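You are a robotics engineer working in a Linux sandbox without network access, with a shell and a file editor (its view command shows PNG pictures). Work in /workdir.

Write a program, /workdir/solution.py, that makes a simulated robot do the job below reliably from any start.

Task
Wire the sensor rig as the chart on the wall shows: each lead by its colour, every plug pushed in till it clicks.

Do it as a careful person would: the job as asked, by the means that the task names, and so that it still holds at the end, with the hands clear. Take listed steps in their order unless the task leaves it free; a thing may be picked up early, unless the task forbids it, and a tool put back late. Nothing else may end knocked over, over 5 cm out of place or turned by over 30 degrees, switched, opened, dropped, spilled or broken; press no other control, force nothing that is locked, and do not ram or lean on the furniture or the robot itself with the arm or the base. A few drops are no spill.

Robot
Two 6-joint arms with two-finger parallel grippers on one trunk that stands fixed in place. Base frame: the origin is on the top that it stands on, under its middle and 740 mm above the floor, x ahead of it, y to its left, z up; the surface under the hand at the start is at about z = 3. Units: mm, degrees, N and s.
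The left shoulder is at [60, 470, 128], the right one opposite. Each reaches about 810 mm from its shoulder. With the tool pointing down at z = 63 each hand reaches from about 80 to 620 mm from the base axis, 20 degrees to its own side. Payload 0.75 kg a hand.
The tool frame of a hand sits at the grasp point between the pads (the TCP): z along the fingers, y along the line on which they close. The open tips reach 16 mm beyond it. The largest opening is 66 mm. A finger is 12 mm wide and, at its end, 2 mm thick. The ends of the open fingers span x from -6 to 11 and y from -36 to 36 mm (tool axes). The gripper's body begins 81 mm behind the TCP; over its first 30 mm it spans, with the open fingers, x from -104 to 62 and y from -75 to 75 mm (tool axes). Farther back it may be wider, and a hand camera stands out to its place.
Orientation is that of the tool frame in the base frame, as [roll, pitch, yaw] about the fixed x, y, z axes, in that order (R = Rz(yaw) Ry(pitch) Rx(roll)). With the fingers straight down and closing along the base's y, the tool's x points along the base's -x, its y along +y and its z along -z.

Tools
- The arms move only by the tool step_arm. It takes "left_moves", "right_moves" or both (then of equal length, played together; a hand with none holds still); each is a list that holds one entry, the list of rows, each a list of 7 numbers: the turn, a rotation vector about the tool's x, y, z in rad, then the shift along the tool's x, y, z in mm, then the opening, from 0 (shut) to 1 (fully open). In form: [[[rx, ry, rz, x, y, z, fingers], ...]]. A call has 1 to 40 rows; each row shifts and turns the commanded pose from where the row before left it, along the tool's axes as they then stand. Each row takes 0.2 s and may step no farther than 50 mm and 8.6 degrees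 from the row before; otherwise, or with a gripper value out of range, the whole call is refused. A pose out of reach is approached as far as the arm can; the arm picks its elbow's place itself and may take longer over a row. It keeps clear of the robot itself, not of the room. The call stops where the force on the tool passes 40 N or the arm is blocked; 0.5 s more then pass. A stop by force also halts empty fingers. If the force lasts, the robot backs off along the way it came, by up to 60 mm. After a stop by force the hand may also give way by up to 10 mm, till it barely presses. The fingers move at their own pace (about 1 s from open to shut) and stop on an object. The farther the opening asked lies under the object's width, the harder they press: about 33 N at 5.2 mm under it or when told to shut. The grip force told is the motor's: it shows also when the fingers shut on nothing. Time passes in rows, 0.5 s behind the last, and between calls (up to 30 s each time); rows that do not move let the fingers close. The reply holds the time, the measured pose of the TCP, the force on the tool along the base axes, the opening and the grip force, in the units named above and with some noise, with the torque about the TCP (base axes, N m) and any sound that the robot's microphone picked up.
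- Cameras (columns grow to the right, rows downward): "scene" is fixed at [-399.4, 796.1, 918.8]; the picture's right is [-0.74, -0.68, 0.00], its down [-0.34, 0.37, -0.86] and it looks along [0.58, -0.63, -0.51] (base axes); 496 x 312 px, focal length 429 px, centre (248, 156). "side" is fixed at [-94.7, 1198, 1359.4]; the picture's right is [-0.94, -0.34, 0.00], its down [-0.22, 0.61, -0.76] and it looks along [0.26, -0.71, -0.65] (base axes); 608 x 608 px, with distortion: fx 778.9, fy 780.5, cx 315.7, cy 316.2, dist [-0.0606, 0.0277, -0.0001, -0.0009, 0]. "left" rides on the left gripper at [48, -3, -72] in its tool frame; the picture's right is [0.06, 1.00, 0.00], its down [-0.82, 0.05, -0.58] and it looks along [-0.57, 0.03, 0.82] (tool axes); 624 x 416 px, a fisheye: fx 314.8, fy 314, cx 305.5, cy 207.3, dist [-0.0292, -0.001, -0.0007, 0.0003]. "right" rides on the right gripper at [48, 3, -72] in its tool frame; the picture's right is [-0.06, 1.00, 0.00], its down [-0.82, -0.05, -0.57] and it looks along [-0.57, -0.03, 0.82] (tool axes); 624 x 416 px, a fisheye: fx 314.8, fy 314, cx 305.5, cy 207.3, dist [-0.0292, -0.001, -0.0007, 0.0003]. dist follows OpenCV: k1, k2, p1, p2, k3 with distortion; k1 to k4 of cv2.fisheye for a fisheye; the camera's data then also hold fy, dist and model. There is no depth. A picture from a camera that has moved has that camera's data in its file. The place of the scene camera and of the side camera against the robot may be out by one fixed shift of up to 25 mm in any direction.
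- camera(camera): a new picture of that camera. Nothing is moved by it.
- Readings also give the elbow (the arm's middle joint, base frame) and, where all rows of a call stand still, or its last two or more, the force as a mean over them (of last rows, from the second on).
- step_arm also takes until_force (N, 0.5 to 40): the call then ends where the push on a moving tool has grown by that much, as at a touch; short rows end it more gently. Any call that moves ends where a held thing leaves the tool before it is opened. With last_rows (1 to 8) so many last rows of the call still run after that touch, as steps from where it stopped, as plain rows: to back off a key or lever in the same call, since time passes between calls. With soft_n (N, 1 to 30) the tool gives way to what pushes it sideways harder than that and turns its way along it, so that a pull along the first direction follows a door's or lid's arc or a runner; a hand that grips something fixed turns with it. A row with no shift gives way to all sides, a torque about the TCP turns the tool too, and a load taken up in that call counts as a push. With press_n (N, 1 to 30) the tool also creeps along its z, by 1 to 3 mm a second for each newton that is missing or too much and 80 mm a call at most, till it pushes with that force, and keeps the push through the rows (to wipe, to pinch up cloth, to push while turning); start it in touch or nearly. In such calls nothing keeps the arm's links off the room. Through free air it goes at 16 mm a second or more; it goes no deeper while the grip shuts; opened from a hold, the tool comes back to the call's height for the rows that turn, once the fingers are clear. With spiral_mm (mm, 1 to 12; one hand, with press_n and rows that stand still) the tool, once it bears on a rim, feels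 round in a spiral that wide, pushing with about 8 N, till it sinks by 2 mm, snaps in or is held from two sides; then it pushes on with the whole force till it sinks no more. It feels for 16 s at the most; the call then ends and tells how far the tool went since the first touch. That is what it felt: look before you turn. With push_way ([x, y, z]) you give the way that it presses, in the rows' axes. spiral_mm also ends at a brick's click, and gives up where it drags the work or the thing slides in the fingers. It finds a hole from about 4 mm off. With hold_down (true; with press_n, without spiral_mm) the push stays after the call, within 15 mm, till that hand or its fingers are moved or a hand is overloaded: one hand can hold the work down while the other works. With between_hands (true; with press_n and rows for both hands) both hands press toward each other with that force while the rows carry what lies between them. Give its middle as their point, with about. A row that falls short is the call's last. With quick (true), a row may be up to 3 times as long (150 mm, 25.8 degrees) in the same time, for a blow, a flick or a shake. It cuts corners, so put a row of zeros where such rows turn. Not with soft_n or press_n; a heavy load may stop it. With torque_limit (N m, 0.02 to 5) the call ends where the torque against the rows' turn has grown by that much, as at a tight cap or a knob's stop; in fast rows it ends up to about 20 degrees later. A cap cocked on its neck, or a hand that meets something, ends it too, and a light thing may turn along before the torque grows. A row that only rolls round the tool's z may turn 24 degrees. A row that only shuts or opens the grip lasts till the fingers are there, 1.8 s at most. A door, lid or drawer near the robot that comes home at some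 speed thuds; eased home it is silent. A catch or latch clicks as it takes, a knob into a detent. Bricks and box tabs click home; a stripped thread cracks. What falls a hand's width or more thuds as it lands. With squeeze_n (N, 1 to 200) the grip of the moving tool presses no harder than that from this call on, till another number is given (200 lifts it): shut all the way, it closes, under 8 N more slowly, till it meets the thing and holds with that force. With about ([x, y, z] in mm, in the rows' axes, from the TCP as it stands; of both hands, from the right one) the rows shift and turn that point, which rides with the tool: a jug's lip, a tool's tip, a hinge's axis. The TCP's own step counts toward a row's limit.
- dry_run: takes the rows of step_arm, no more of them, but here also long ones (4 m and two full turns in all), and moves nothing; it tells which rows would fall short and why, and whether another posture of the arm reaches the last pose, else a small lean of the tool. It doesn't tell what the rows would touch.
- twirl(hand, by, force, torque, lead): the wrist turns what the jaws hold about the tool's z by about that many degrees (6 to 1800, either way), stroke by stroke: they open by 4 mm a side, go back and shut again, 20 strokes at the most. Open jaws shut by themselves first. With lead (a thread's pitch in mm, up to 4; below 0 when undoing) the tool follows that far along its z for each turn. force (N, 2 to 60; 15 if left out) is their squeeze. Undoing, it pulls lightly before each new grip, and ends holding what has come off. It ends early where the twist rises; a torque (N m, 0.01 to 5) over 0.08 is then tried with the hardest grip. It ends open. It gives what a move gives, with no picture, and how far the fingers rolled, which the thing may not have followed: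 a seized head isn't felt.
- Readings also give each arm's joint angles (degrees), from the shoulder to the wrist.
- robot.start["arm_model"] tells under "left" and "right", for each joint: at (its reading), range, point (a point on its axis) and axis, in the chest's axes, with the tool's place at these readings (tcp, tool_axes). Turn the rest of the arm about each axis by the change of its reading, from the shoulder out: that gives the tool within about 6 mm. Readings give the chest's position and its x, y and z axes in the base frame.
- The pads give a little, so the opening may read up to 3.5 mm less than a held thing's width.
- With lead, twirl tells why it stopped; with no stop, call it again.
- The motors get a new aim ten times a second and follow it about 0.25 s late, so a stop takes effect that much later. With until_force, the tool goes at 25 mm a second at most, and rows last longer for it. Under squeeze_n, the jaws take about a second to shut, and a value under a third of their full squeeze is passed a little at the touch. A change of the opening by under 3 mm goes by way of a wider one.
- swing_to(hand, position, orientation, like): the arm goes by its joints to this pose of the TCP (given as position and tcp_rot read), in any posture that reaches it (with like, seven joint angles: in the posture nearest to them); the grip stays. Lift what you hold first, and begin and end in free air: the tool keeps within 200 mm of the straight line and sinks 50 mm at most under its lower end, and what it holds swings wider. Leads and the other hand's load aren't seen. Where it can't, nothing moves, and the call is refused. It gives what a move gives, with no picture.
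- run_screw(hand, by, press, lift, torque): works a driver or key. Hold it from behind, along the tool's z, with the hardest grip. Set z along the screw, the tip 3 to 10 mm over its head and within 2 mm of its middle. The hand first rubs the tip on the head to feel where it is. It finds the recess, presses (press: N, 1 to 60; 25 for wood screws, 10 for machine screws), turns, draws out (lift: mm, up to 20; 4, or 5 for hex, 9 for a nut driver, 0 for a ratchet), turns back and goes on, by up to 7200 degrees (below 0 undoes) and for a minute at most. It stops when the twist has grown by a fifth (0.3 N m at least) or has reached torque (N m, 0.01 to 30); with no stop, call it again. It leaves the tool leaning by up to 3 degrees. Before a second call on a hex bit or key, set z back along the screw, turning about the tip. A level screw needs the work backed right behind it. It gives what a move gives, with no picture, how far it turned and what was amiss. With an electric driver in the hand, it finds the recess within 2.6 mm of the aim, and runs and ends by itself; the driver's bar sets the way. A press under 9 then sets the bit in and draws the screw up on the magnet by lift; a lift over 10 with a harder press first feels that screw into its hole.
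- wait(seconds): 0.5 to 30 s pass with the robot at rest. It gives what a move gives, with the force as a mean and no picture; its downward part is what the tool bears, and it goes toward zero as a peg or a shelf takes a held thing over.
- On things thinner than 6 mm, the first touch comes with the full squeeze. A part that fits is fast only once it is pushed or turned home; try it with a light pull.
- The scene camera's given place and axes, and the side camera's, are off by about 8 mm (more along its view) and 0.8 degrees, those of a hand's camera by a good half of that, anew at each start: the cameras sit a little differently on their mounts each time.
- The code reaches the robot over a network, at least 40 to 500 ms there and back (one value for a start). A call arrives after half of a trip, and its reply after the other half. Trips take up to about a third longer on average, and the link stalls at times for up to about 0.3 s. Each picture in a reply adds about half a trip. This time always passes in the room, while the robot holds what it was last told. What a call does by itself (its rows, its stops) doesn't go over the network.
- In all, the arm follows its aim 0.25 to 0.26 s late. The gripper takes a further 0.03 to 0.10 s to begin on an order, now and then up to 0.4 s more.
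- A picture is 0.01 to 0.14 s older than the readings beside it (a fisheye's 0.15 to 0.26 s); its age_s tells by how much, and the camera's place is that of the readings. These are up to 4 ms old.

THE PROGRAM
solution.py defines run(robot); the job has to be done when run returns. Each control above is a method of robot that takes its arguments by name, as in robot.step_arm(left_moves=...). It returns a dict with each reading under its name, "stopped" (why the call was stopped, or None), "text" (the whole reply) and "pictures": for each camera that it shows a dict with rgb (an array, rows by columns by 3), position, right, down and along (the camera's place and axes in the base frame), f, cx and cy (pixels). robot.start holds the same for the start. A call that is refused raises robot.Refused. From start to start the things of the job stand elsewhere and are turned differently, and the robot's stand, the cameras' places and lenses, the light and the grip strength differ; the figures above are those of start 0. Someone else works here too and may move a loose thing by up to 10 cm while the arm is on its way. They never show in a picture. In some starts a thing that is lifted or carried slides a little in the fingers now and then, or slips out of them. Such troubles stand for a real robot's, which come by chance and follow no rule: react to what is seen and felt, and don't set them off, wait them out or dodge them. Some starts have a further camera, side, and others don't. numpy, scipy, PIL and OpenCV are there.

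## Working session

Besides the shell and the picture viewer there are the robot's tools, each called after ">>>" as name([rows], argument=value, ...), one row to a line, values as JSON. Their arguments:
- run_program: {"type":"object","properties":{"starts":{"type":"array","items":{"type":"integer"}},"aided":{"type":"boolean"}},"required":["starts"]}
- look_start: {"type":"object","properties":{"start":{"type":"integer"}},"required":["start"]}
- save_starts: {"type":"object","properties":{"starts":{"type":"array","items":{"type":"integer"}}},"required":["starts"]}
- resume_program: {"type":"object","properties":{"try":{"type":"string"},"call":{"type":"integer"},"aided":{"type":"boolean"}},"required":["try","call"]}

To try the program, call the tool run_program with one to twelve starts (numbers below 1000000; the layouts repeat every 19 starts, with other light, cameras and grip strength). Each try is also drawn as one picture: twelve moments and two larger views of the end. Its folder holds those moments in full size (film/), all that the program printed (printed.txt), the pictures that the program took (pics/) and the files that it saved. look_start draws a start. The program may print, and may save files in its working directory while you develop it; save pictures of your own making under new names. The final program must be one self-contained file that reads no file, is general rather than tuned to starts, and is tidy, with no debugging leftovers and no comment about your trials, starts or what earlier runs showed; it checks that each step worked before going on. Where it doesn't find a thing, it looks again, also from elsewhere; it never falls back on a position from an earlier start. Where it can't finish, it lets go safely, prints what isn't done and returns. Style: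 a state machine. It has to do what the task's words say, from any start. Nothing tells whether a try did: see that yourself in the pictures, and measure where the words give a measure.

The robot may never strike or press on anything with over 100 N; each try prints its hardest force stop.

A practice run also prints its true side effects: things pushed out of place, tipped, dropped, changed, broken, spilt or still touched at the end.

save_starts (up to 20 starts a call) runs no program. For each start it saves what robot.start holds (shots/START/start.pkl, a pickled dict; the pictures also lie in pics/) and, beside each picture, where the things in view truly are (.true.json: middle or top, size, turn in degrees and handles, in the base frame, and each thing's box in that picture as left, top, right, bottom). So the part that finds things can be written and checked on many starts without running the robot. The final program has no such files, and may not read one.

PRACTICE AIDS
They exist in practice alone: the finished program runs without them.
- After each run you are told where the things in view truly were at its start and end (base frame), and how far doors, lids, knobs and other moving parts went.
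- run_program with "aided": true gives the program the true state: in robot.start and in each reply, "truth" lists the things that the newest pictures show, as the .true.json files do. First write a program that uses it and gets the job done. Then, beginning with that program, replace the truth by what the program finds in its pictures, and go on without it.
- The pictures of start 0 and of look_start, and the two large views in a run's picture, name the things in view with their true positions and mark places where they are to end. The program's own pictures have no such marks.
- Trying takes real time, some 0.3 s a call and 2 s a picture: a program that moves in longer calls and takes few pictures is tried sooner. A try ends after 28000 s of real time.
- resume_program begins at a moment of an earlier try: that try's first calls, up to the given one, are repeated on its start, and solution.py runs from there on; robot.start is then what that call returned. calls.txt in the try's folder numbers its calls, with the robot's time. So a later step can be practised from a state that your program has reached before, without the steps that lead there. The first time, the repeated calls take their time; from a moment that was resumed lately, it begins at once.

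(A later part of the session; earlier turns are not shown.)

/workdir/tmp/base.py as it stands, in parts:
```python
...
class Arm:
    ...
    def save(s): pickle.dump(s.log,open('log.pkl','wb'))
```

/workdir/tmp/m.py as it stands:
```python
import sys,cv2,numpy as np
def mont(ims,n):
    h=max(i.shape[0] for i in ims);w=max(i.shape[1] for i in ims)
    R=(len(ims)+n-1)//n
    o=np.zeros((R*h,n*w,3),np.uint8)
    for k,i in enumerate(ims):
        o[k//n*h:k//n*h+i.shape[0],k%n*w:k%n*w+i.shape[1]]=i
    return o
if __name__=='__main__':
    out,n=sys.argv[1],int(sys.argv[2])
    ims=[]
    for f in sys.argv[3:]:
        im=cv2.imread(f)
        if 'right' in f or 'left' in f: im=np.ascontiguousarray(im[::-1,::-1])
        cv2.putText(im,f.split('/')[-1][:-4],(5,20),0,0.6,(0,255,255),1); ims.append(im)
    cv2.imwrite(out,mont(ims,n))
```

>>> run_program(starts=[600011,600012,600013,600014,600015])

```text
start 600011: the program ran to its end; ended at 579 s after 389 calls; force stops 0; side effects: none; picture: runs/058_start600011/film.png
truly, at the start (base frame, mm): yellow lead middle [215.0, -157.0, 6.0]; yellow plug middle [323.0, -91.0, 11.0], turned -77.0 degrees; yellow plug middle [341.0, -173.0, 11.0], turned -79.0 degrees; blue lead middle [228.0, 15.0, 6.0]; blue plug middle [349.0, 51.0, 11.0], turned -93.0 degrees; blue plug middle [345.0, -33.0, 11.0], turned -93.0 degrees; orange lead middle [265.0, -378.0, 6.0]; orange plug middle [391.0, -373.0, 11.0], turned -107.0 degrees; orange plug middle [367.0, -453.0, 11.0], turned -107.0 degrees; green lead middle [270.0, -253.0, 6.0]; green plug middle [395.0, -233.0, 11.0], turned -101.0 degrees; green plug middle [379.0, -316.0, 11.0], turned -101.0 degrees; black loupe middle [210.0, 410.0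, 20.0], turned -90.0 degrees; red caddy middle [400.0, 290.0, 15.0], turned -90.0 degrees; orange oilstone middle [200.0, 338.0, 13.0], turned 0.0 degrees; marking blue tin middle [210.0, 255.0, 16.0], turned -90.0 degrees
truly, at the end (base frame, mm): yellow lead middle [355.0, -69.0, 32.0]; yellow plug middle [461.0, 40.0, 53.0], turned -90.0 degrees; yellow plug middle [461.0, -178.0, 53.0], turned -89.0 degrees; blue lead middle [345.0, -87.0, 29.0]; blue plug middle [461.0, -50.0, 53.0], turned -90.0 degrees; blue plug middle [461.0, -132.0, 53.0], turned -90.0 degrees; orange lead middle [345.0, -305.0, 30.0]; orange plug middle [461.0, -268.0, 53.0], turned -89.0 degrees; orange plug middle [461.0, -350.0, 54.0], turned -89.0 degrees; green lead middle [355.0, -332.0, 32.0]; green plug middle [461.0, -222.0, 53.0], turned -90.0 degrees; green plug middle [461.0, -440.0, 53.0], turned -90.0 degrees; black loupe middle [210.0, 410.0, 20.0], turned -90.0 degrees; orange oilstone middle [200.0, 338.0, 13.0], turned 0.0 degrees; red caddy middle [400.0, 290.0, 15.0], turned -90.0 degrees; marking blue tin middle [210.0, 255.0, 16.0], turned -90.0 degrees
The rig is wired as the chart shows.

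start 600012: the program ran to its end; ended at 585 s after 430 calls; force stops 0; side effects: none; picture: runs/058_start600012/film.png
truly, at the start (base frame, mm): yellow lead middle [171.0, -213.0, 6.0]; yellow plug middle [260.0, -116.0, 11.0], turned -63.0 degrees; yellow plug middle [281.0, -184.0, 11.0], turned -45.0 degrees; blue lead middle [275.0, -62.0, 6.0]; blue plug middle [382.0, -1.0, 11.0], turned -75.0 degrees; blue plug middle [404.0, -82.0, 11.0], turned -75.0 degrees; orange lead middle [285.0, -364.0, 8.0]; orange plug middle [409.0, -368.0, 11.0], turned -108.0 degrees; orange plug middle [383.0, -448.0, 11.0], turned -112.0 degrees; green lead middle [257.0, -280.0, 9.0]; green plug middle [378.0, -225.0, 11.0], turned -83.0 degrees; green plug middle [374.0, -307.0, 11.0], turned -81.0 degrees; small oiler middle [210.0, 180.0, 59.0], turned -90.0 degrees; marking blue tin middle [210.0, 255.0, 16.0], turned -90.0 degrees; red caddy middle [400.0, 290.0, 15.0], turned -90.0 degrees; orange oilstone middle [200.0, 338.0, 13.0], turned 0.0 degrees
truly, at the end (base frame, mm): yellow lead middle [356.0, -72.0, 29.0]; yellow plug middle [461.0, 39.0, 53.0], turned -88.0 degrees; yellow plug middle [461.0, -178.0, 53.0], turned -88.0 degrees; blue lead middle [357.0, -54.0, 34.0]; blue plug middle [460.0, -50.0, 53.0], turned -89.0 degrees; blue plug middle [461.0, -132.0, 53.0], turned -92.0 degrees; orange lead middle [345.0, -307.0, 31.0]; orange plug middle [461.0, -267.0, 54.0], turned -90.0 degrees; orange plug middle [461.0, -350.0, 54.0], turned -90.0 degrees; green lead middle [354.0, -329.0, 36.0]; green plug middle [461.0, -223.0, 54.0], turned -88.0 degrees; green plug middle [460.0, -440.0, 54.0], turned -91.0 degrees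; black loupe middle [210.0, 410.0, 20.0], turned -90.0 degrees; orange oilstone middle [200.0, 338.0, 13.0], turned 0.0 degrees; red caddy middle [400.0, 290.0, 15.0], turned -90.0 degrees; marking blue tin middle [210.0, 255.0, 16.0], turned -90.0 degrees
The rig is wired as the chart shows.

start 600013: the program ran to its end; ended at 534 s after 399 calls; force stops 0; side effects: none; picture: runs/058_start600013/film.png
truly, at the start (base frame, mm): yellow lead middle [152.0, -265.0, 6.0]; yellow plug middle [260.0, -188.0, 11.0], turned -74.0 degrees; yellow plug middle [275.0, -278.0, 11.0], turned -73.0 degrees; blue lead middle [235.0, 63.0, 6.0]; blue plug middle [358.0, 34.0, 11.0], turned -123.0 degrees; blue plug middle [313.0, -37.0, 11.0], turned -123.0 degrees; orange lead middle [283.0, -301.0, 6.0]; orange plug middle [407.0, -273.0, 11.0], turned -97.0 degrees; orange plug middle [397.0, -356.0, 11.0], turned -97.0 degrees; green lead middle [308.0, -161.0, 11.0]; green plug middle [431.0, -148.0, 11.0], turned -102.0 degrees; green plug middle [414.0, -230.0, 11.0], turned -102.0 degrees; black loupe middle [210.0, 410.0, 20.0], turned -90.0 degrees; red caddy middle [400.0, 290.0, 15.0], turned -90.0 degrees; orange oilstone middle [200.0, 338.0, 13.0], turned 0.0 degrees; marking blue tin middle [210.0, 255.0, 16.0], turned -90.0 degrees
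truly, at the end (base frame, mm): yellow lead middle [355.0, -69.0, 35.0]; yellow plug middle [461.0, 40.0, 53.0], turned -89.0 degrees; yellow plug middle [461.0, -178.0, 53.0], turned -89.0 degrees; blue lead middle [346.0, -94.0, 29.0]; blue plug middle [461.0, -50.0, 53.0], turned -90.0 degrees; blue plug middle [461.0, -133.0, 54.0], turned -89.0 degrees; orange lead middle [345.0, -314.0, 32.0]; orange plug middle [461.0, -268.0, 54.0], turned -88.0 degrees; orange plug middle [461.0, -350.0, 54.0], turned -90.0 degrees; green lead middle [353.0, -330.0, 38.0]; green plug middle [461.0, -223.0, 53.0], turned -89.0 degrees; green plug middle [461.0, -440.0, 54.0], turned -90.0 degrees; black loupe middle [210.0, 410.0, 20.0], turned -90.0 degrees; red caddy middle [400.0, 290.0, 15.0], turned -90.0 degrees; marking blue tin middle [210.0, 255.0, 16.0], turned -90.0 degrees; small oiler middle [210.0, 180.0, 59.0], turned -90.0 degrees
The rig is wired as the chart shows.

start 600014: the program ran to its end; ended at 557 s after 424 calls; force stops 0; side effects: none; picture: runs/058_start600014/film.png
truly, at the start (base frame, mm): yellow lead middle [186.0, -108.0, 7.0]; yellow plug middle [305.0, -67.0, 11.0], turned -90.0 degrees; yellow plug middle [305.0, -150.0, 11.0], turned -90.0 degrees; blue lead middle [274.0, -57.0, 6.0]; blue plug middle [363.0, 33.0, 11.0], turned -64.0 degrees; blue plug middle [399.0, -43.0, 11.0], turned -64.0 degrees; orange lead middle [268.0, -394.0, 6.0]; orange plug middle [389.0, -355.0, 11.0], turned -91.0 degrees; orange plug middle [387.0, -439.0, 11.0], turned -91.0 degrees; green lead middle [204.0, -212.0, 6.0]; green plug middle [330.0, -215.0, 11.0], turned -111.0 degrees; green plug middle [300.0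, -293.0, 11.0], turned -111.0 degrees; black loupe middle [210.0, 410.0, 20.0], turned -90.0 degrees; red caddy middle [400.0, 290.0, 15.0], turned -90.0 degrees; orange oilstone middle [200.0, 338.0, 13.0], turned 0.0 degrees; marking blue tin middle [210.0, 255.0, 16.0], turned -90.0 degrees
truly, at the end (base frame, mm): yellow lead middle [355.0, -70.0, 31.0]; yellow plug middle [461.0, 40.0, 53.0], turned -89.0 degrees; yellow plug middle [461.0, -178.0, 53.0], turned -89.0 degrees; blue lead middle [345.0, -99.0, 28.0]; blue plug middle [461.0, -50.0, 52.0], turned -89.0 degrees; blue plug middle [461.0, -133.0, 53.0], turned -89.0 degrees; orange lead middle [345.0, -313.0, 31.0]; orange plug middle [461.0, -268.0, 54.0], turned -89.0 degrees; orange plug middle [461.0, -350.0, 53.0], turned -90.0 degrees; green lead middle [354.0, -331.0, 34.0]; green plug middle [460.0, -223.0, 53.0], turned -89.0 degrees; green plug middle [461.0, -440.0, 54.0], turned -91.0 degrees; black loupe middle [210.0, 410.0, 20.0], turned -90.0 degrees; orange oilstone middle [200.0, 338.0, 13.0], turned 0.0 degrees; red caddy middle [400.0, 290.0, 15.0], turned -90.0 degrees; marking blue tin middle [210.0, 255.0, 16.0], turned -90.0 degrees
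take: the fingers closed to 2.8 mm, which is not a plug's width
The rig is wired as the chart shows.

start 600015: the program ran to its end; ended at 665 s after 424 calls; force stops 0; side effects: none; picture: runs/058_start600015/film.png
truly, at the start (base frame, mm): yellow lead middle [176.0, -153.0, 6.0]; yellow plug middle [300.0, -128.0, 11.0], turned -98.0 degrees; yellow plug middle [288.0, -210.0, 11.0], turned -98.0 degrees; blue lead middle [296.0, 9.0, 6.0]; blue plug middle [418.0, 42.0, 11.0], turned -94.0 degrees; blue plug middle [412.0, -41.0, 11.0], turned -94.0 degrees; orange lead middle [140.0, -276.0, 5.0]; orange plug middle [267.0, -277.0, 11.0], turned -110.0 degrees; orange plug middle [238.0, -357.0, 11.0], turned -110.0 degrees; green lead middle [303.0, -305.0, 11.0]; green plug middle [415.0, -250.0, 11.0], turned -83.0 degrees; green plug middle [426.0, -334.0, 11.0], turned -83.0 degrees; black loupe middle [210.0, 410.0, 20.0], turned -90.0 degrees; red caddy middle [400.0, 290.0, 15.0], turned -90.0 degrees; orange oilstone middle [200.0, 338.0, 13.0], turned 0.0 degrees; marking blue tin middle [210.0, 255.0, 16.0], turned -90.0 degrees
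truly, at the end (base frame, mm): yellow lead middle [354.0, -69.0, 33.0]; yellow plug middle [461.0, 40.0, 53.0], turned -90.0 degrees; yellow plug middle [461.0, -178.0, 53.0], turned -89.0 degrees; blue lead middle [345.0, -91.0, 27.0]; blue plug middle [461.0, -50.0, 53.0], turned -91.0 degrees; blue plug middle [461.0, -133.0, 52.0], turned -89.0 degrees; orange lead middle [345.0, -308.0, 30.0]; orange plug middle [461.0, -268.0, 53.0], turned -89.0 degrees; orange plug middle [461.0, -350.0, 54.0], turned -90.0 degrees; green lead middle [356.0, -330.0, 28.0]; green plug middle [461.0, -223.0, 53.0], turned -90.0 degrees; green plug middle [461.0, -440.0, 54.0], turned -92.0 degrees; black loupe middle [210.0, 410.0, 20.0], turned -90.0 degrees; red caddy middle [400.0, 290.0, 15.0], turned -90.0 degrees; marking blue tin middle [210.0, 255.0, 16.0], turned -90.0 degrees; small oiler middle [210.0, 180.0, 59.0], turned -90.0 degrees
The rig is wired as the chart shows.
```

```bash
cd /workdir && cmp solution.py tmp/sol_v44.py && echo unchanged && ls runs | tail -6
```

```text
unchanged
057_start730012
058_start600011
058_start600012
058_start600013
058_start600014
058_start600015
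```

>>> run_program(starts=[600016,600017,600018,600019,600020])

```text
start 600016: the program ran to its end; ended at 506 s after 391 calls; force stops 0; side effects: none; picture: runs/059_start600016/film.png
truly, at the start (base frame, mm): yellow lead middle [150.0, -122.0, 6.0]; yellow plug middle [276.0, -113.0, 11.0], turned -106.0 degrees; yellow plug middle [253.0, -194.0, 11.0], turned -106.0 degrees; blue lead middle [305.0, -100.0, 6.0]; blue plug middle [418.0, -43.0, 11.0], turned -83.0 degrees; blue plug middle [429.0, -126.0, 11.0], turned -83.0 degrees; orange lead middle [157.0, -297.0, 6.0]; orange plug middle [278.0, -256.0, 11.0], turned -90.0 degrees; orange plug middle [276.0, -340.0, 11.0], turned -91.0 degrees; green lead middle [251.0, -218.0, 6.0]; green plug middle [378.0, -221.0, 11.0], turned -111.0 degrees; green plug middle [348.0, -300.0, 11.0], turned -111.0 degrees; black loupe middle [210.0, 410.0, 20.0], turned -90.0 degrees; red caddy middle [400.0, 290.0, 15.0], turned -90.0 degrees; orange oilstone middle [200.0, 338.0, 13.0], turned 0.0 degrees; marking blue tin middle [210.0, 255.0, 16.0], turned -90.0 degrees
truly, at the end (base frame, mm): yellow lead middle [354.0, -68.0, 33.0]; yellow plug middle [461.0, 40.0, 52.0], turned -89.0 degrees; yellow plug middle [461.0, -178.0, 53.0], turned -89.0 degrees; blue lead middle [345.0, -95.0, 27.0]; blue plug middle [461.0, -50.0, 52.0], turned -90.0 degrees; blue plug middle [461.0, -133.0, 52.0], turned -90.0 degrees; orange lead middle [345.0, -317.0, 31.0]; orange plug middle [461.0, -268.0, 54.0], turned -89.0 degrees; orange plug middle [461.0, -350.0, 54.0], turned -90.0 degrees; green lead middle [355.0, -329.0, 35.0]; green plug middle [461.0, -223.0, 54.0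], turned -90.0 degrees; green plug middle [461.0, -440.0, 54.0], turned -91.0 degrees; black loupe middle [210.0, 410.0, 20.0], turned -90.0 degrees; orange oilstone middle [200.0, 338.0, 13.0], turned 0.0 degrees; red caddy middle [400.0, 290.0, 15.0], turned -90.0 degrees; marking blue tin middle [210.0, 255.0, 16.0], turned -90.0 degrees
The rig is wired as the chart shows.

start 600017: the program ran to its end; ended at 553 s after 399 calls; force stops 0; side effects: none; picture: runs/059_start600017/film.png
truly, at the start (base frame, mm): yellow lead middle [195.0, -129.0, 6.0]; yellow plug middle [309.0, -74.0, 11.0], turned -83.0 degrees; yellow plug middle [318.0, -157.0, 11.0], turned -83.0 degrees; blue lead middle [290.0, -112.0, 8.0]; blue plug middle [382.0, -38.0, 11.0], turned -62.0 degrees; blue plug middle [422.0, -112.0, 11.0], turned -62.0 degrees; orange lead middle [263.0, -333.0, 6.0]; orange plug middle [379.0, -282.0, 11.0], turned -86.0 degrees; orange plug middle [385.0, -366.0, 11.0], turned -86.0 degrees; green lead middle [214.0, -281.0, 8.0]; green plug middle [336.0, -247.0, 11.0], turned -94.0 degrees; green plug middle [331.0, -330.0, 11.0], turned -94.0 degrees; small oiler middle [210.0, 180.0, 59.0], turned -90.0 degrees; marking blue tin middle [210.0, 255.0, 16.0], turned -90.0 degrees; red caddy middle [400.0, 290.0, 15.0], turned -90.0 degrees; orange oilstone middle [200.0, 338.0, 13.0], turned 0.0 degrees
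truly, at the end (base frame, mm): yellow lead middle [355.0, -69.0, 33.0]; yellow plug middle [461.0, 40.0, 54.0], turned -88.0 degrees; yellow plug middle [461.0, -177.0, 54.0], turned -91.0 degrees; blue lead middle [349.0, -69.0, 30.0]; blue plug middle [461.0, -50.0, 52.0], turned -90.0 degrees; blue plug middle [461.0, -133.0, 53.0], turned -90.0 degrees; orange lead middle [345.0, -317.0, 30.0]; orange plug middle [461.0, -267.0, 53.0], turned -90.0 degrees; orange plug middle [461.0, -350.0, 54.0], turned -90.0 degrees; green lead middle [354.0, -331.0, 36.0]; green plug middle [461.0, -223.0, 53.0], turned -89.0 degrees; green plug middle [461.0, -440.0, 54.0], turned -91.0 degrees; black loupe middle [210.0, 410.0, 20.0], turned -90.0 degrees; orange oilstone middle [200.0, 338.0, 13.0], turned 0.0 degrees; red caddy middle [400.0, 290.0, 15.0], turned -90.0 degrees; marking blue tin middle [210.0, 255.0, 16.0], turned -90.0 degrees
The rig is wired as the chart shows.

start 600018: the program ran to its end; ended at 693 s after 484 calls; force stops 0; side effects: none; picture: runs/059_start600018/film.png
truly, at the start (base frame, mm): yellow lead middle [283.0, -76.0, 7.0]; yellow plug middle [412.0, -93.0, 11.0], turned -121.0 degrees; yellow plug middle [370.0, -163.0, 11.0], turned -119.0 degrees; blue lead middle [200.0, 21.0, 5.0]; blue plug middle [320.0, 61.0, 11.0], turned -91.0 degrees; blue plug middle [319.0, -23.0, 11.0], turned -91.0 degrees; orange lead middle [341.0, -363.0, 6.0]; orange plug middle [467.0, -375.0, 11.0], turned -114.0 degrees; orange plug middle [432.0, -451.0, 11.0], turned -114.0 degrees; green lead middle [326.0, -196.0, 6.0]; green plug middle [448.0, -228.0, 11.0], turned -124.0 degrees; green plug middle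 [401.0, -298.0, 11.0], turned -124.0 degrees; black loupe middle [260.0, 410.0, 20.0], turned -90.0 degrees; red caddy middle [450.0, 290.0, 15.0], turned -90.0 degrees; orange oilstone middle [250.0, 338.0, 13.0], turned 0.0 degrees; marking blue tin middle [260.0, 255.0, 16.0], turned -90.0 degrees
truly, at the end (base frame, mm): yellow lead middle [406.0, -75.0, 30.0]; yellow plug middle [511.0, 39.0, 54.0], turned -87.0 degrees; yellow plug middle [511.0, -177.0, 53.0], turned -90.0 degrees; blue lead middle [395.0, -95.0, 30.0]; blue plug middle [511.0, -50.0, 54.0], turned -88.0 degrees; blue plug middle [511.0, -133.0, 53.0], turned -89.0 degrees; orange lead middle [395.0, -312.0, 30.0]; orange plug middle [510.0, -268.0, 53.0], turned -89.0 degrees; orange plug middle [511.0, -350.0, 54.0], turned -91.0 degrees; green lead middle [404.0, -331.0, 33.0]; green plug middle [511.0, -223.0, 53.0], turned -89.0 degrees; green plug middle [511.0, -439.0, 54.0], turned -92.0 degrees; black loupe middle [260.0, 410.0, 20.0], turned -90.0 degrees; orange oilstone middle [250.0, 338.0, 13.0], turned 0.0 degrees; marking blue tin middle [260.0, 255.0, 16.0], turned -90.0 degrees; small oiler middle [260.0, 180.0, 59.0], turned -90.0 degrees
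push: no click with the nose -1 mm in
push: no click with the nose -2 mm in
push: no click with the nose -2 mm in
push: no click with the nose -2 mm in
The rig is wired as the chart shows.

start 600019: the program ran to its end; ended at 546 s after 403 calls; force stops 0; side effects: none; picture: runs/059_start600019/film.png
truly, at the start (base frame, mm): yellow lead middle [350.0, -138.0, 6.0]; yellow plug middle [467.0, -89.0, 11.0], turned -86.0 degrees; yellow plug middle [472.0, -172.0, 11.0], turned -86.0 degrees; blue lead middle [305.0, -48.0, 6.0]; blue plug middle [401.0, 34.0, 11.0], turned -69.0 degrees; blue plug middle [431.0, -44.0, 11.0], turned -69.0 degrees; orange lead middle [192.0, -301.0, 6.0]; orange plug middle [317.0, -278.0, 11.0], turned -98.0 degrees; orange plug middle [304.0, -361.0, 11.0], turned -99.0 degrees; green lead middle [320.0, -266.0, 6.0]; green plug middle [435.0, -212.0, 11.0], turned -84.0 degrees; green plug middle [443.0, -296.0, 11.0], turned -84.0 degrees; small oiler middle [260.0, 180.0, 59.0], turned -90.0 degrees; marking blue tin middle [260.0, 255.0, 16.0], turned -90.0 degrees; red caddy middle [450.0, 290.0, 15.0], turned -90.0 degrees; orange oilstone middle [250.0, 338.0, 13.0], turned 0.0 degrees
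truly, at the end (base frame, mm): yellow lead middle [405.0, -69.0, 33.0]; yellow plug middle [510.0, 40.0, 54.0], turned -89.0 degrees; yellow plug middle [511.0, -178.0, 53.0], turned -89.0 degrees; blue lead middle [395.0, -90.0, 29.0]; blue plug middle [511.0, -50.0, 53.0], turned -90.0 degrees; blue plug middle [511.0, -133.0, 53.0], turned -89.0 degrees; orange lead middle [394.0, -310.0, 32.0]; orange plug middle [511.0, -268.0, 53.0], turned -90.0 degrees; orange plug middle [510.0, -350.0, 53.0], turned -90.0 degrees; green lead middle [404.0, -332.0, 34.0]; green plug middle [511.0, -223.0, 54.0], turned -88.0 degrees; green plug middle [511.0, -440.0, 54.0], turned -90.0 degrees; black loupe middle [260.0, 410.0, 20.0], turned -90.0 degrees; orange oilstone middle [250.0, 338.0, 13.0], turned 0.0 degrees; marking blue tin middle [260.0, 255.0, 16.0], turned -90.0 degrees; small oiler middle [260.0, 180.0, 59.0], turned -90.0 degrees
The rig is wired as the chart shows.

start 600020: the program ran to its end; ended at 694 s after 454 calls; force stops 0; side effects: none; picture: runs/059_start600020/film.png
truly, at the start (base frame, mm): yellow lead middle [345.0, -97.0, 6.0]; yellow plug middle [469.0, -75.0, 11.0], turned -100.0 degrees; yellow plug middle [456.0, -158.0, 11.0], turned -100.0 degrees; blue lead middle [354.0, 9.0, 6.0]; blue plug middle [474.0, 51.0, 11.0], turned -90.0 degrees; blue plug middle [474.0, -33.0, 11.0], turned -90.0 degrees; orange lead middle [226.0, -284.0, 6.0]; orange plug middle [353.0, -292.0, 11.0], turned -113.0 degrees; orange plug middle [320.0, -369.0, 11.0], turned -113.0 degrees; green lead middle [349.0, -261.0, 7.0]; green plug middle [473.0, -221.0, 11.0], turned -98.0 degrees; green plug middle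 [461.0, -305.0, 11.0], turned -98.0 degrees; black loupe middle [260.0, 410.0, 20.0], turned -90.0 degrees; red caddy middle [450.0, 290.0, 15.0], turned -90.0 degrees; orange oilstone middle [250.0, 338.0, 13.0], turned 0.0 degrees; marking blue tin middle [260.0, 255.0, 16.0], turned -90.0 degrees
truly, at the end (base frame, mm): yellow lead middle [405.0, -70.0, 29.0]; yellow plug middle [511.0, 40.0, 52.0], turned -90.0 degrees; yellow plug middle [511.0, -178.0, 52.0], turned -89.0 degrees; blue lead middle [396.0, -84.0, 25.0]; blue plug middle [511.0, -50.0, 52.0], turned -92.0 degrees; blue plug middle [511.0, -132.0, 52.0], turned -90.0 degrees; orange lead middle [395.0, -307.0, 31.0]; orange plug middle [511.0, -268.0, 53.0], turned -89.0 degrees; orange plug middle [511.0, -350.0, 53.0], turned -90.0 degrees; green lead middle [407.0, -339.0, 28.0]; green plug middle [511.0, -223.0, 53.0], turned -90.0 degrees; green plug middle [511.0, -440.0, 54.0], turned -90.0 degrees; black loupe middle [260.0, 410.0, 20.0], turned -90.0 degrees; orange oilstone middle [250.0, 338.0, 13.0], turned 0.0 degrees; marking blue tin middle [260.0, 255.0, 16.0], turned -90.0 degrees; small oiler middle [260.0, 180.0, 59.0], turned -90.0 degrees
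press_home: stopped in row 4 (right hand): the arm was blocked; the commanded pose is now the measured one
The rig is wired as the chart shows.
```

```bash
cd /workdir && cmp solution.py tmp/sol_v44.py && echo unchanged; python3 - <<'E'
from PIL import Image
ims=[Image.open(f'runs/059_start{s}/film.png').convert('RGB').crop((0,600,1280,1000)) for s in (600018,600020)]
o=Image.new('RGB',(1280,800))
for k,i in enumerate(ims): o.paste(i,(0,400*k))
o.save('tmp/end_views.png')
E
```

```text
unchanged
```

View /workdir/tmp/end_views.png

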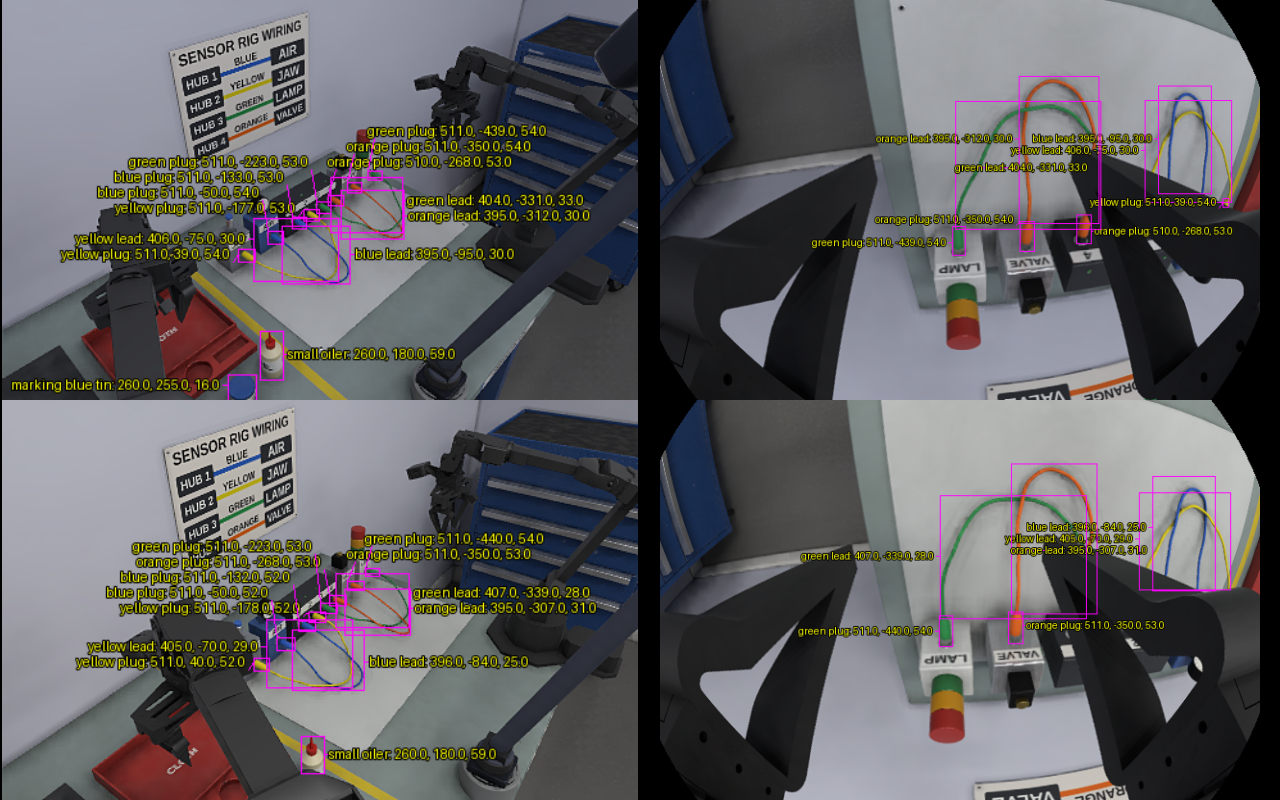

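>>> run_program(starts=[600021,600022,600023,600024,600025])

```text
start 600021: the program ran to its end; ended at 698 s after 425 calls; force stops 0; side effects: none; picture: runs/060_start600021/film.png
truly, at the start (base frame, mm): yellow lead middle [213.0, -182.0, 6.0]; yellow plug middle [303.0, -99.0, 11.0], turned -62.0 degrees; yellow plug middle [343.0, -172.0, 11.0], turned -62.0 degrees; blue lead middle [221.0, -10.0, 6.0]; blue plug middle [340.0, 33.0, 11.0], turned -89.0 degrees; blue plug middle [341.0, -51.0, 11.0], turned -89.0 degrees; orange lead middle [291.0, -385.0, 6.0]; orange plug middle [414.0, -358.0, 11.0], turned -97.0 degrees; orange plug middle [404.0, -442.0, 11.0], turned -97.0 degrees; green lead middle [167.0, -285.0, 6.0]; green plug middle [272.0, -213.0, 11.0], turned -75.0 degrees; green plug middle [293.0, -294.0, 11.0], turned -75.0 degrees; small oiler middle [210.0, 180.0, 59.0], turned -90.0 degrees; marking blue tin middle [210.0, 255.0, 16.0], turned -90.0 degrees; red caddy middle [400.0, 290.0, 15.0], turned -90.0 degrees; orange oilstone middle [200.0, 338.0, 13.0], turned 0.0 degrees
truly, at the end (base frame, mm): yellow lead middle [355.0, -64.0, 34.0]; yellow plug middle [461.0, 40.0, 53.0], turned -89.0 degrees; yellow plug middle [461.0, -178.0, 54.0], turned -90.0 degrees; blue lead middle [344.0, -87.0, 29.0]; blue plug middle [460.0, -50.0, 53.0], turned -91.0 degrees; blue plug middle [460.0, -133.0, 53.0], turned -90.0 degrees; orange lead middle [345.0, -312.0, 31.0]; orange plug middle [461.0, -268.0, 54.0], turned -90.0 degrees; orange plug middle [460.0, -350.0, 54.0], turned -90.0 degrees; green lead middle [354.0, -330.0, 35.0]; green plug middle [460.0, -223.0, 53.0], turned -89.0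 degrees; green plug middle [461.0, -440.0, 54.0], turned -91.0 degrees; black loupe middle [210.0, 410.0, 20.0], turned -90.0 degrees; orange oilstone middle [200.0, 338.0, 13.0], turned 0.0 degrees; red caddy middle [400.0, 290.0, 15.0], turned -90.0 degrees; marking blue tin middle [210.0, 255.0, 16.0], turned -90.0 degrees
take: the fingers closed to 0.1 mm, which is not a plug's width
The rig is wired as the chart shows.

start 600022: the program ran to its end; ended at 708 s after 472 calls; force stops 0; side effects: none; picture: runs/060_start600022/film.png
truly, at the start (base frame, mm): yellow lead middle [215.0, -210.0, 7.0]; yellow plug middle [299.0, -112.0, 11.0], turned -54.0 degrees; yellow plug middle [334.0, -181.0, 11.0], turned -62.0 degrees; blue lead middle [283.0, -85.0, 6.0]; blue plug middle [390.0, -17.0, 11.0], turned -77.0 degrees; blue plug middle [409.0, -98.0, 11.0], turned -77.0 degrees; orange lead middle [308.0, -413.0, 6.0]; orange plug middle [426.0, -367.0, 11.0], turned -88.0 degrees; orange plug middle [429.0, -451.0, 11.0], turned -88.0 degrees; green lead middle [296.0, -270.0, 6.0]; green plug middle [421.0, -248.0, 11.0], turned -100.0 degrees; green plug middle [407.0, -331.0, 11.0], turned -99.0 degrees; black loupe middle [210.0, 410.0, 20.0], turned -90.0 degrees; red caddy middle [400.0, 290.0, 15.0], turned -90.0 degrees; orange oilstone middle [200.0, 338.0, 13.0], turned 0.0 degrees; marking blue tin middle [210.0, 255.0, 16.0], turned -90.0 degrees
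truly, at the end (base frame, mm): yellow lead middle [355.0, -70.0, 33.0]; yellow plug middle [461.0, 40.0, 52.0], turned -90.0 degrees; yellow plug middle [461.0, -178.0, 53.0], turned -89.0 degrees; blue lead middle [345.0, -98.0, 28.0]; blue plug middle [461.0, -50.0, 52.0], turned -91.0 degrees; blue plug middle [461.0, -133.0, 53.0], turned -89.0 degrees; orange lead middle [351.0, -316.0, 35.0]; orange plug middle [461.0, -350.0, 52.0], turned -97.0 degrees; orange plug middle [461.0, -268.0, 53.0], turned -89.0 degrees; green lead middle [355.0, -331.0, 30.0]; green plug middle [461.0, -222.0, 52.0], turned -90.0 degrees; green plug middle [460.0, -440.0, 54.0], turned -90.0 degrees; black loupe middle [210.0, 410.0, 20.0], turned -90.0 degrees; orange oilstone middle [200.0, 338.0, 13.0], turned 0.0 degrees; red caddy middle [400.0, 290.0, 15.0], turned -90.0 degrees; marking blue tin middle [210.0, 255.0, 16.0], turned -90.0 degrees
take: the hand did not get down to the plug
The rig is wired as the chart shows.

start 600023: the program ran to its end; ended at 1237 s after 896 calls; force stops 0; side effects: none; picture: runs/060_start600023/film.png
truly, at the start (base frame, mm): yellow lead middle [260.0, -75.0, 6.0]; yellow plug middle [385.0, -97.0, 11.0], turned -119.0 degrees; yellow plug middle [344.0, -170.0, 11.0], turned -119.0 degrees; blue lead middle [251.0, 29.0, 6.0]; blue plug middle [376.0, 46.0, 11.0], turned -101.0 degrees; blue plug middle [360.0, -36.0, 11.0], turned -101.0 degrees; orange lead middle [175.0, -320.0, 6.0]; orange plug middle [299.0, -299.0, 11.0], turned -99.0 degrees; orange plug middle [286.0, -381.0, 11.0], turned -99.0 degrees; green lead middle [298.0, -327.0, 8.0]; green plug middle [402.0, -269.0, 11.0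], turned -72.0 degrees; green plug middle [428.0, -349.0, 11.0], turned -71.0 degrees; small oiler middle [210.0, 180.0, 59.0], turned -90.0 degrees; marking blue tin middle [210.0, 255.0, 16.0], turned -90.0 degrees; red caddy middle [400.0, 290.0, 15.0], turned -90.0 degrees; orange oilstone middle [200.0, 338.0, 13.0], turned 0.0 degrees
truly, at the end (base frame, mm): yellow lead middle [355.0, -67.0, 31.0]; yellow plug middle [461.0, 40.0, 52.0], turned -91.0 degrees; yellow plug middle [461.0, -177.0, 52.0], turned -92.0 degrees; blue lead middle [345.0, -87.0, 28.0]; blue plug middle [461.0, -50.0, 52.0], turned -91.0 degrees; blue plug middle [461.0, -132.0, 52.0], turned -90.0 degrees; orange lead middle [357.0, -342.0, 36.0]; orange plug middle [461.0, -268.0, 53.0], turned -89.0 degrees; orange plug middle [461.0, -351.0, 53.0], turned -88.0 degrees; green lead middle [373.0, -306.0, 45.0]; green plug middle [461.0, -222.0, 52.0], turned 132.0 degrees; green plug middle [461.0, -440.0, 53.0], turned 92.0 degrees; black loupe middle [210.0, 410.0, 20.0], turned -90.0 degrees; orange oilstone middle [200.0, 338.0, 13.0], turned 0.0 degrees; red caddy middle [400.0, 290.0, 15.0], turned -90.0 degrees; marking blue tin middle [210.0, 255.0, 16.0], turned -90.0 degrees
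inspect: stopped in row 6 (right hand): the arm was blocked; the commanded pose is now the measured one
inspect: stopped in row 11 (right hand): the arm was blocked; the commanded pose is now the measured one
pull_out: the fingers closed to 0.0 mm, which is not a lead's width
push: no click with the nose -2 mm in
The rig is wired as the chart shows.

start 600024: the program ran to its end; ended at 562 s after 400 calls; force stops 0; side effects: none; picture: runs/060_start600024/film.png
truly, at the start (base frame, mm): yellow lead middle [265.0, -129.0, 6.0]; yellow plug middle [383.0, -83.0, 11.0], turned -88.0 degrees; yellow plug middle [386.0, -167.0, 11.0], turned -88.0 degrees; blue lead middle [243.0, 8.0, 6.0]; blue plug middle [365.0, 43.0, 11.0], turned -93.0 degrees; blue plug middle [360.0, -41.0, 11.0], turned -93.0 degrees; orange lead middle [271.0, -353.0, 6.0]; orange plug middle [397.0, -366.0, 11.0], turned -115.0 degrees; orange plug middle [362.0, -442.0, 11.0], turned -115.0 degrees; green lead middle [214.0, -228.0, 6.0]; green plug middle [341.0, -228.0, 11.0], turned -110.0 degrees; green plug middle [313.0, -307.0, 11.0], turned -110.0 degrees; black loupe middle [210.0, 410.0, 20.0], turned -90.0 degrees; red caddy middle [400.0, 290.0, 15.0], turned -90.0 degrees; orange oilstone middle [200.0, 338.0, 13.0], turned 0.0 degrees; marking blue tin middle [210.0, 255.0, 16.0], turned -90.0 degrees
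truly, at the end (base frame, mm): yellow lead middle [355.0, -69.0, 33.0]; yellow plug middle [461.0, 40.0, 53.0], turned -89.0 degrees; yellow plug middle [460.0, -178.0, 54.0], turned -90.0 degrees; blue lead middle [345.0, -90.0, 30.0]; blue plug middle [461.0, -50.0, 53.0], turned -89.0 degrees; blue plug middle [461.0, -133.0, 53.0], turned -89.0 degrees; orange lead middle [345.0, -311.0, 31.0]; orange plug middle [461.0, -268.0, 53.0], turned -89.0 degrees; orange plug middle [461.0, -350.0, 54.0], turned -91.0 degrees; green lead middle [355.0, -331.0, 35.0]; green plug middle [461.0, -222.0, 54.0], turned -89.0 degrees; green plug middle [461.0, -440.0, 54.0], turned -91.0 degrees; black loupe middle [210.0, 410.0, 20.0], turned -90.0 degrees; orange oilstone middle [200.0, 338.0, 13.0], turned 0.0 degrees; red caddy middle [400.0, 290.0, 15.0], turned -90.0 degrees; marking blue tin middle [210.0, 255.0, 16.0], turned -90.0 degrees
The rig is wired as the chart shows.

start 600025: the program ran to its end; ended at 556 s after 430 calls; force stops 0; side effects: none; picture: runs/060_start600025/film.png
truly, at the start (base frame, mm): yellow lead middle [185.0, -82.0, 6.0]; yellow plug middle [311.0, -83.0, 11.0], turned -109.0 degrees; yellow plug middle [284.0, -161.0, 11.0], turned -109.0 degrees; blue lead middle [314.0, -58.0, 6.0]; blue plug middle [398.0, -29.0, 11.0], turned -60.0 degrees; blue plug middle [440.0, -101.0, 11.0], turned -60.0 degrees; orange lead middle [145.0, -293.0, 6.0]; orange plug middle [271.0, -277.0, 11.0], turned -105.0 degrees; orange plug middle [252.0, -362.0, 11.0], turned -99.0 degrees; green lead middle [233.0, -307.0, 6.0]; green plug middle [355.0, -272.0, 11.0], turned -93.0 degrees; green plug middle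 [350.0, -357.0, 11.0], turned -94.0 degrees; black loupe middle [210.0, 410.0, 20.0], turned -90.0 degrees; red caddy middle [400.0, 290.0, 15.0], turned -90.0 degrees; orange oilstone middle [200.0, 338.0, 13.0], turned 0.0 degrees; marking blue tin middle [210.0, 255.0, 16.0], turned -90.0 degrees
truly, at the end (base frame, mm): yellow lead middle [356.0, -69.0, 29.0]; yellow plug middle [461.0, 40.0, 52.0], turned -90.0 degrees; yellow plug middle [461.0, -178.0, 54.0], turned -90.0 degrees; blue lead middle [376.0, -34.0, 31.0]; blue plug middle [461.0, -50.0, 52.0], turned -90.0 degrees; blue plug middle [461.0, -133.0, 52.0], turned -89.0 degrees; orange lead middle [345.0, -309.0, 28.0]; orange plug middle [461.0, -268.0, 53.0], turned -90.0 degrees; orange plug middle [461.0, -350.0, 53.0], turned -90.0 degrees; green lead middle [354.0, -330.0, 35.0]; green plug middle [461.0, -223.0, 53.0], turned -89.0 degrees; green plug middle [460.0, -440.0, 54.0], turned -91.0 degrees; black loupe middle [210.0, 410.0, 20.0], turned -90.0 degrees; red caddy middle [400.0, 290.0, 15.0], turned -90.0 degrees; marking blue tin middle [210.0, 255.0, 16.0], turned -90.0 degrees; small oiler middle [210.0, 180.0, 59.0], turned -90.0 degrees
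The rig is wired as the chart shows.
```

```bash
cd /workdir && cmp solution.py tmp/sol_v44.py && echo unchanged; ls -v runs/060_start600023/pics/*.png | grep -v '/000_' | sed 's/.*\///; s/_right.png//; s/_left.png/L/' | tr '\n' ' '; echo; grep -v -E "step_arm$|camera$" runs/060_start600023/calls.txt | head; F=($(ls -v runs/060_start600023/pics/*.png | grep -v '/000_' | tail -6)); python3 tmp/m.py tmp/last_600023.png 3 "${F[@]}"
```

```text
unchanged
004 006 009 011 015 019 021 024 028L 030L 033L 035L 040 043 045 048 050 053 064 070 095 098 100 103 105 107 118 124 148 150 152 155 157 159 169 175 201 204 206 208 210 212 222 228 249 251 254 256 258 260 270 275 297 299 301 303 305 307 317 322 344 346 348 360 366 390 392 394 404 409 434 437 439 441 443 466 470 472 474 476 478 498 500 502 516 522 547 550 552 554 556 576 578 580 582 584 607 610 612 614 616 618 639 642 644 646 648 650 652 654 656 658 660 662 664 666 668 671 673 675 677 679 681 683 685 688 690 704 706 708 710 712 714 716 718 720 722 724 741 746 773 775 777 779 788 799 801 803 805 808 810 819 830 832 834 843 855 857 859 868 873 889 894 915 918 920 922 924 945 948 950 952 954 957 
```

View /workdir/tmp/last_600023.png

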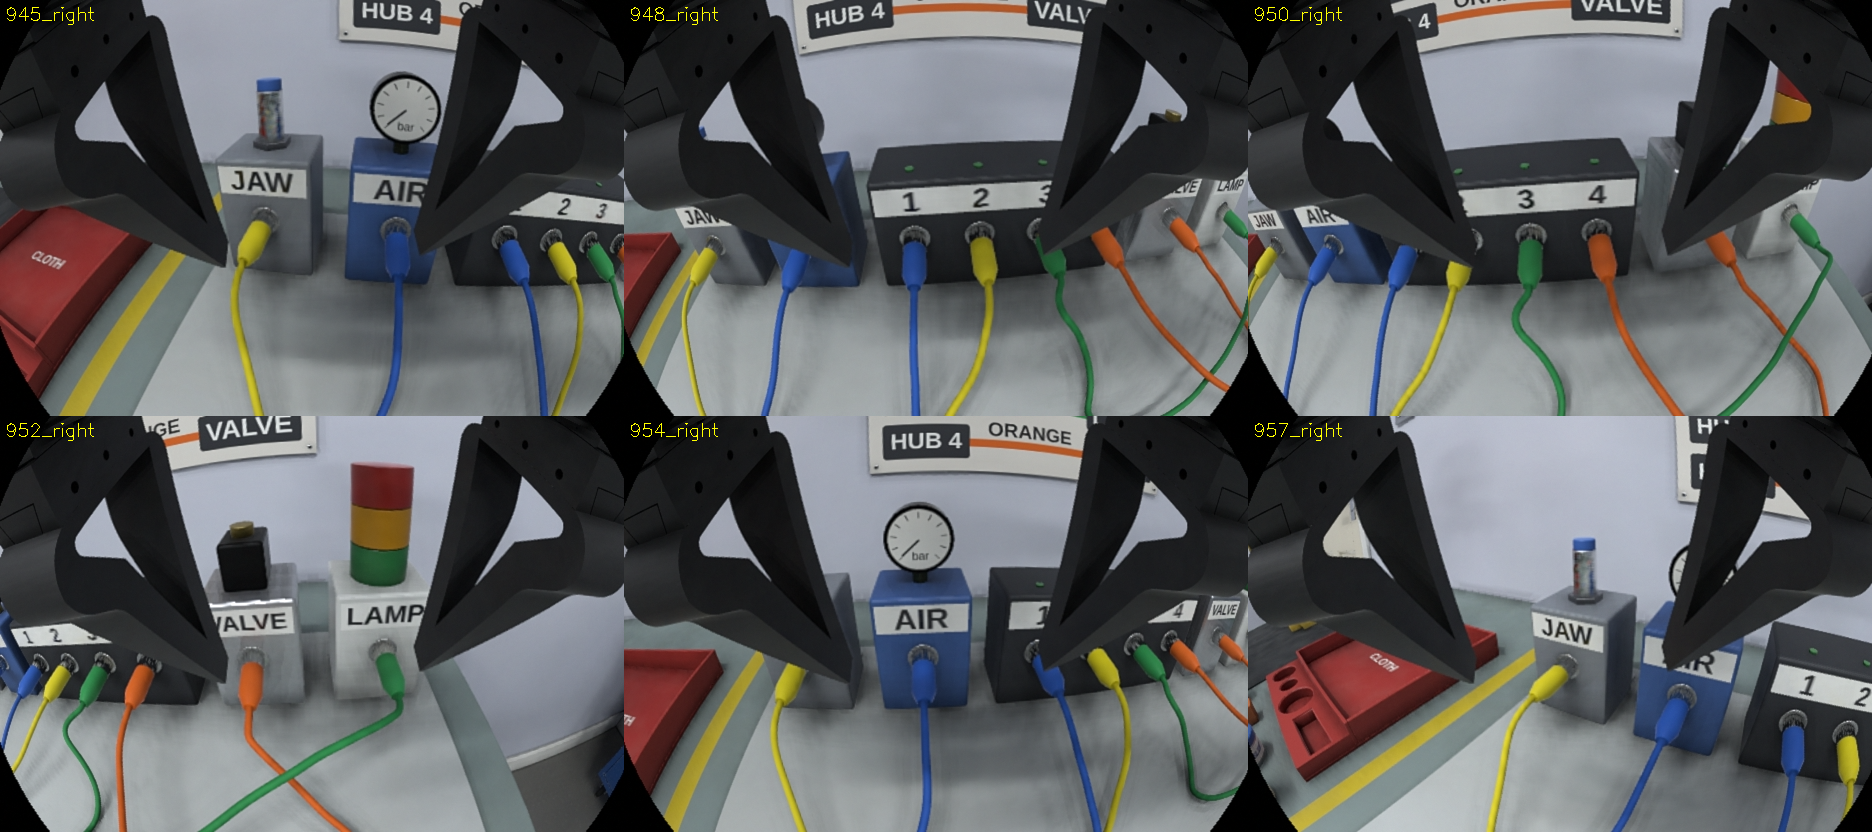

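```bash
cd /workdir && P=runs/060_start600023/pics; python3 tmp/m.py tmp/mid_600023.png 4 $(for n in 404 409 434 437 439 441 466 470 474 500 502 522; do echo $P/${n}_right.png; done) && python3 -c "
from PIL import Image
i=Image.open('tmp/mid_600023.png'); i.resize((1872,int(i.height*1872/i.width))).save('tmp/mid_600023.png')"
```

```text
(no output)
```

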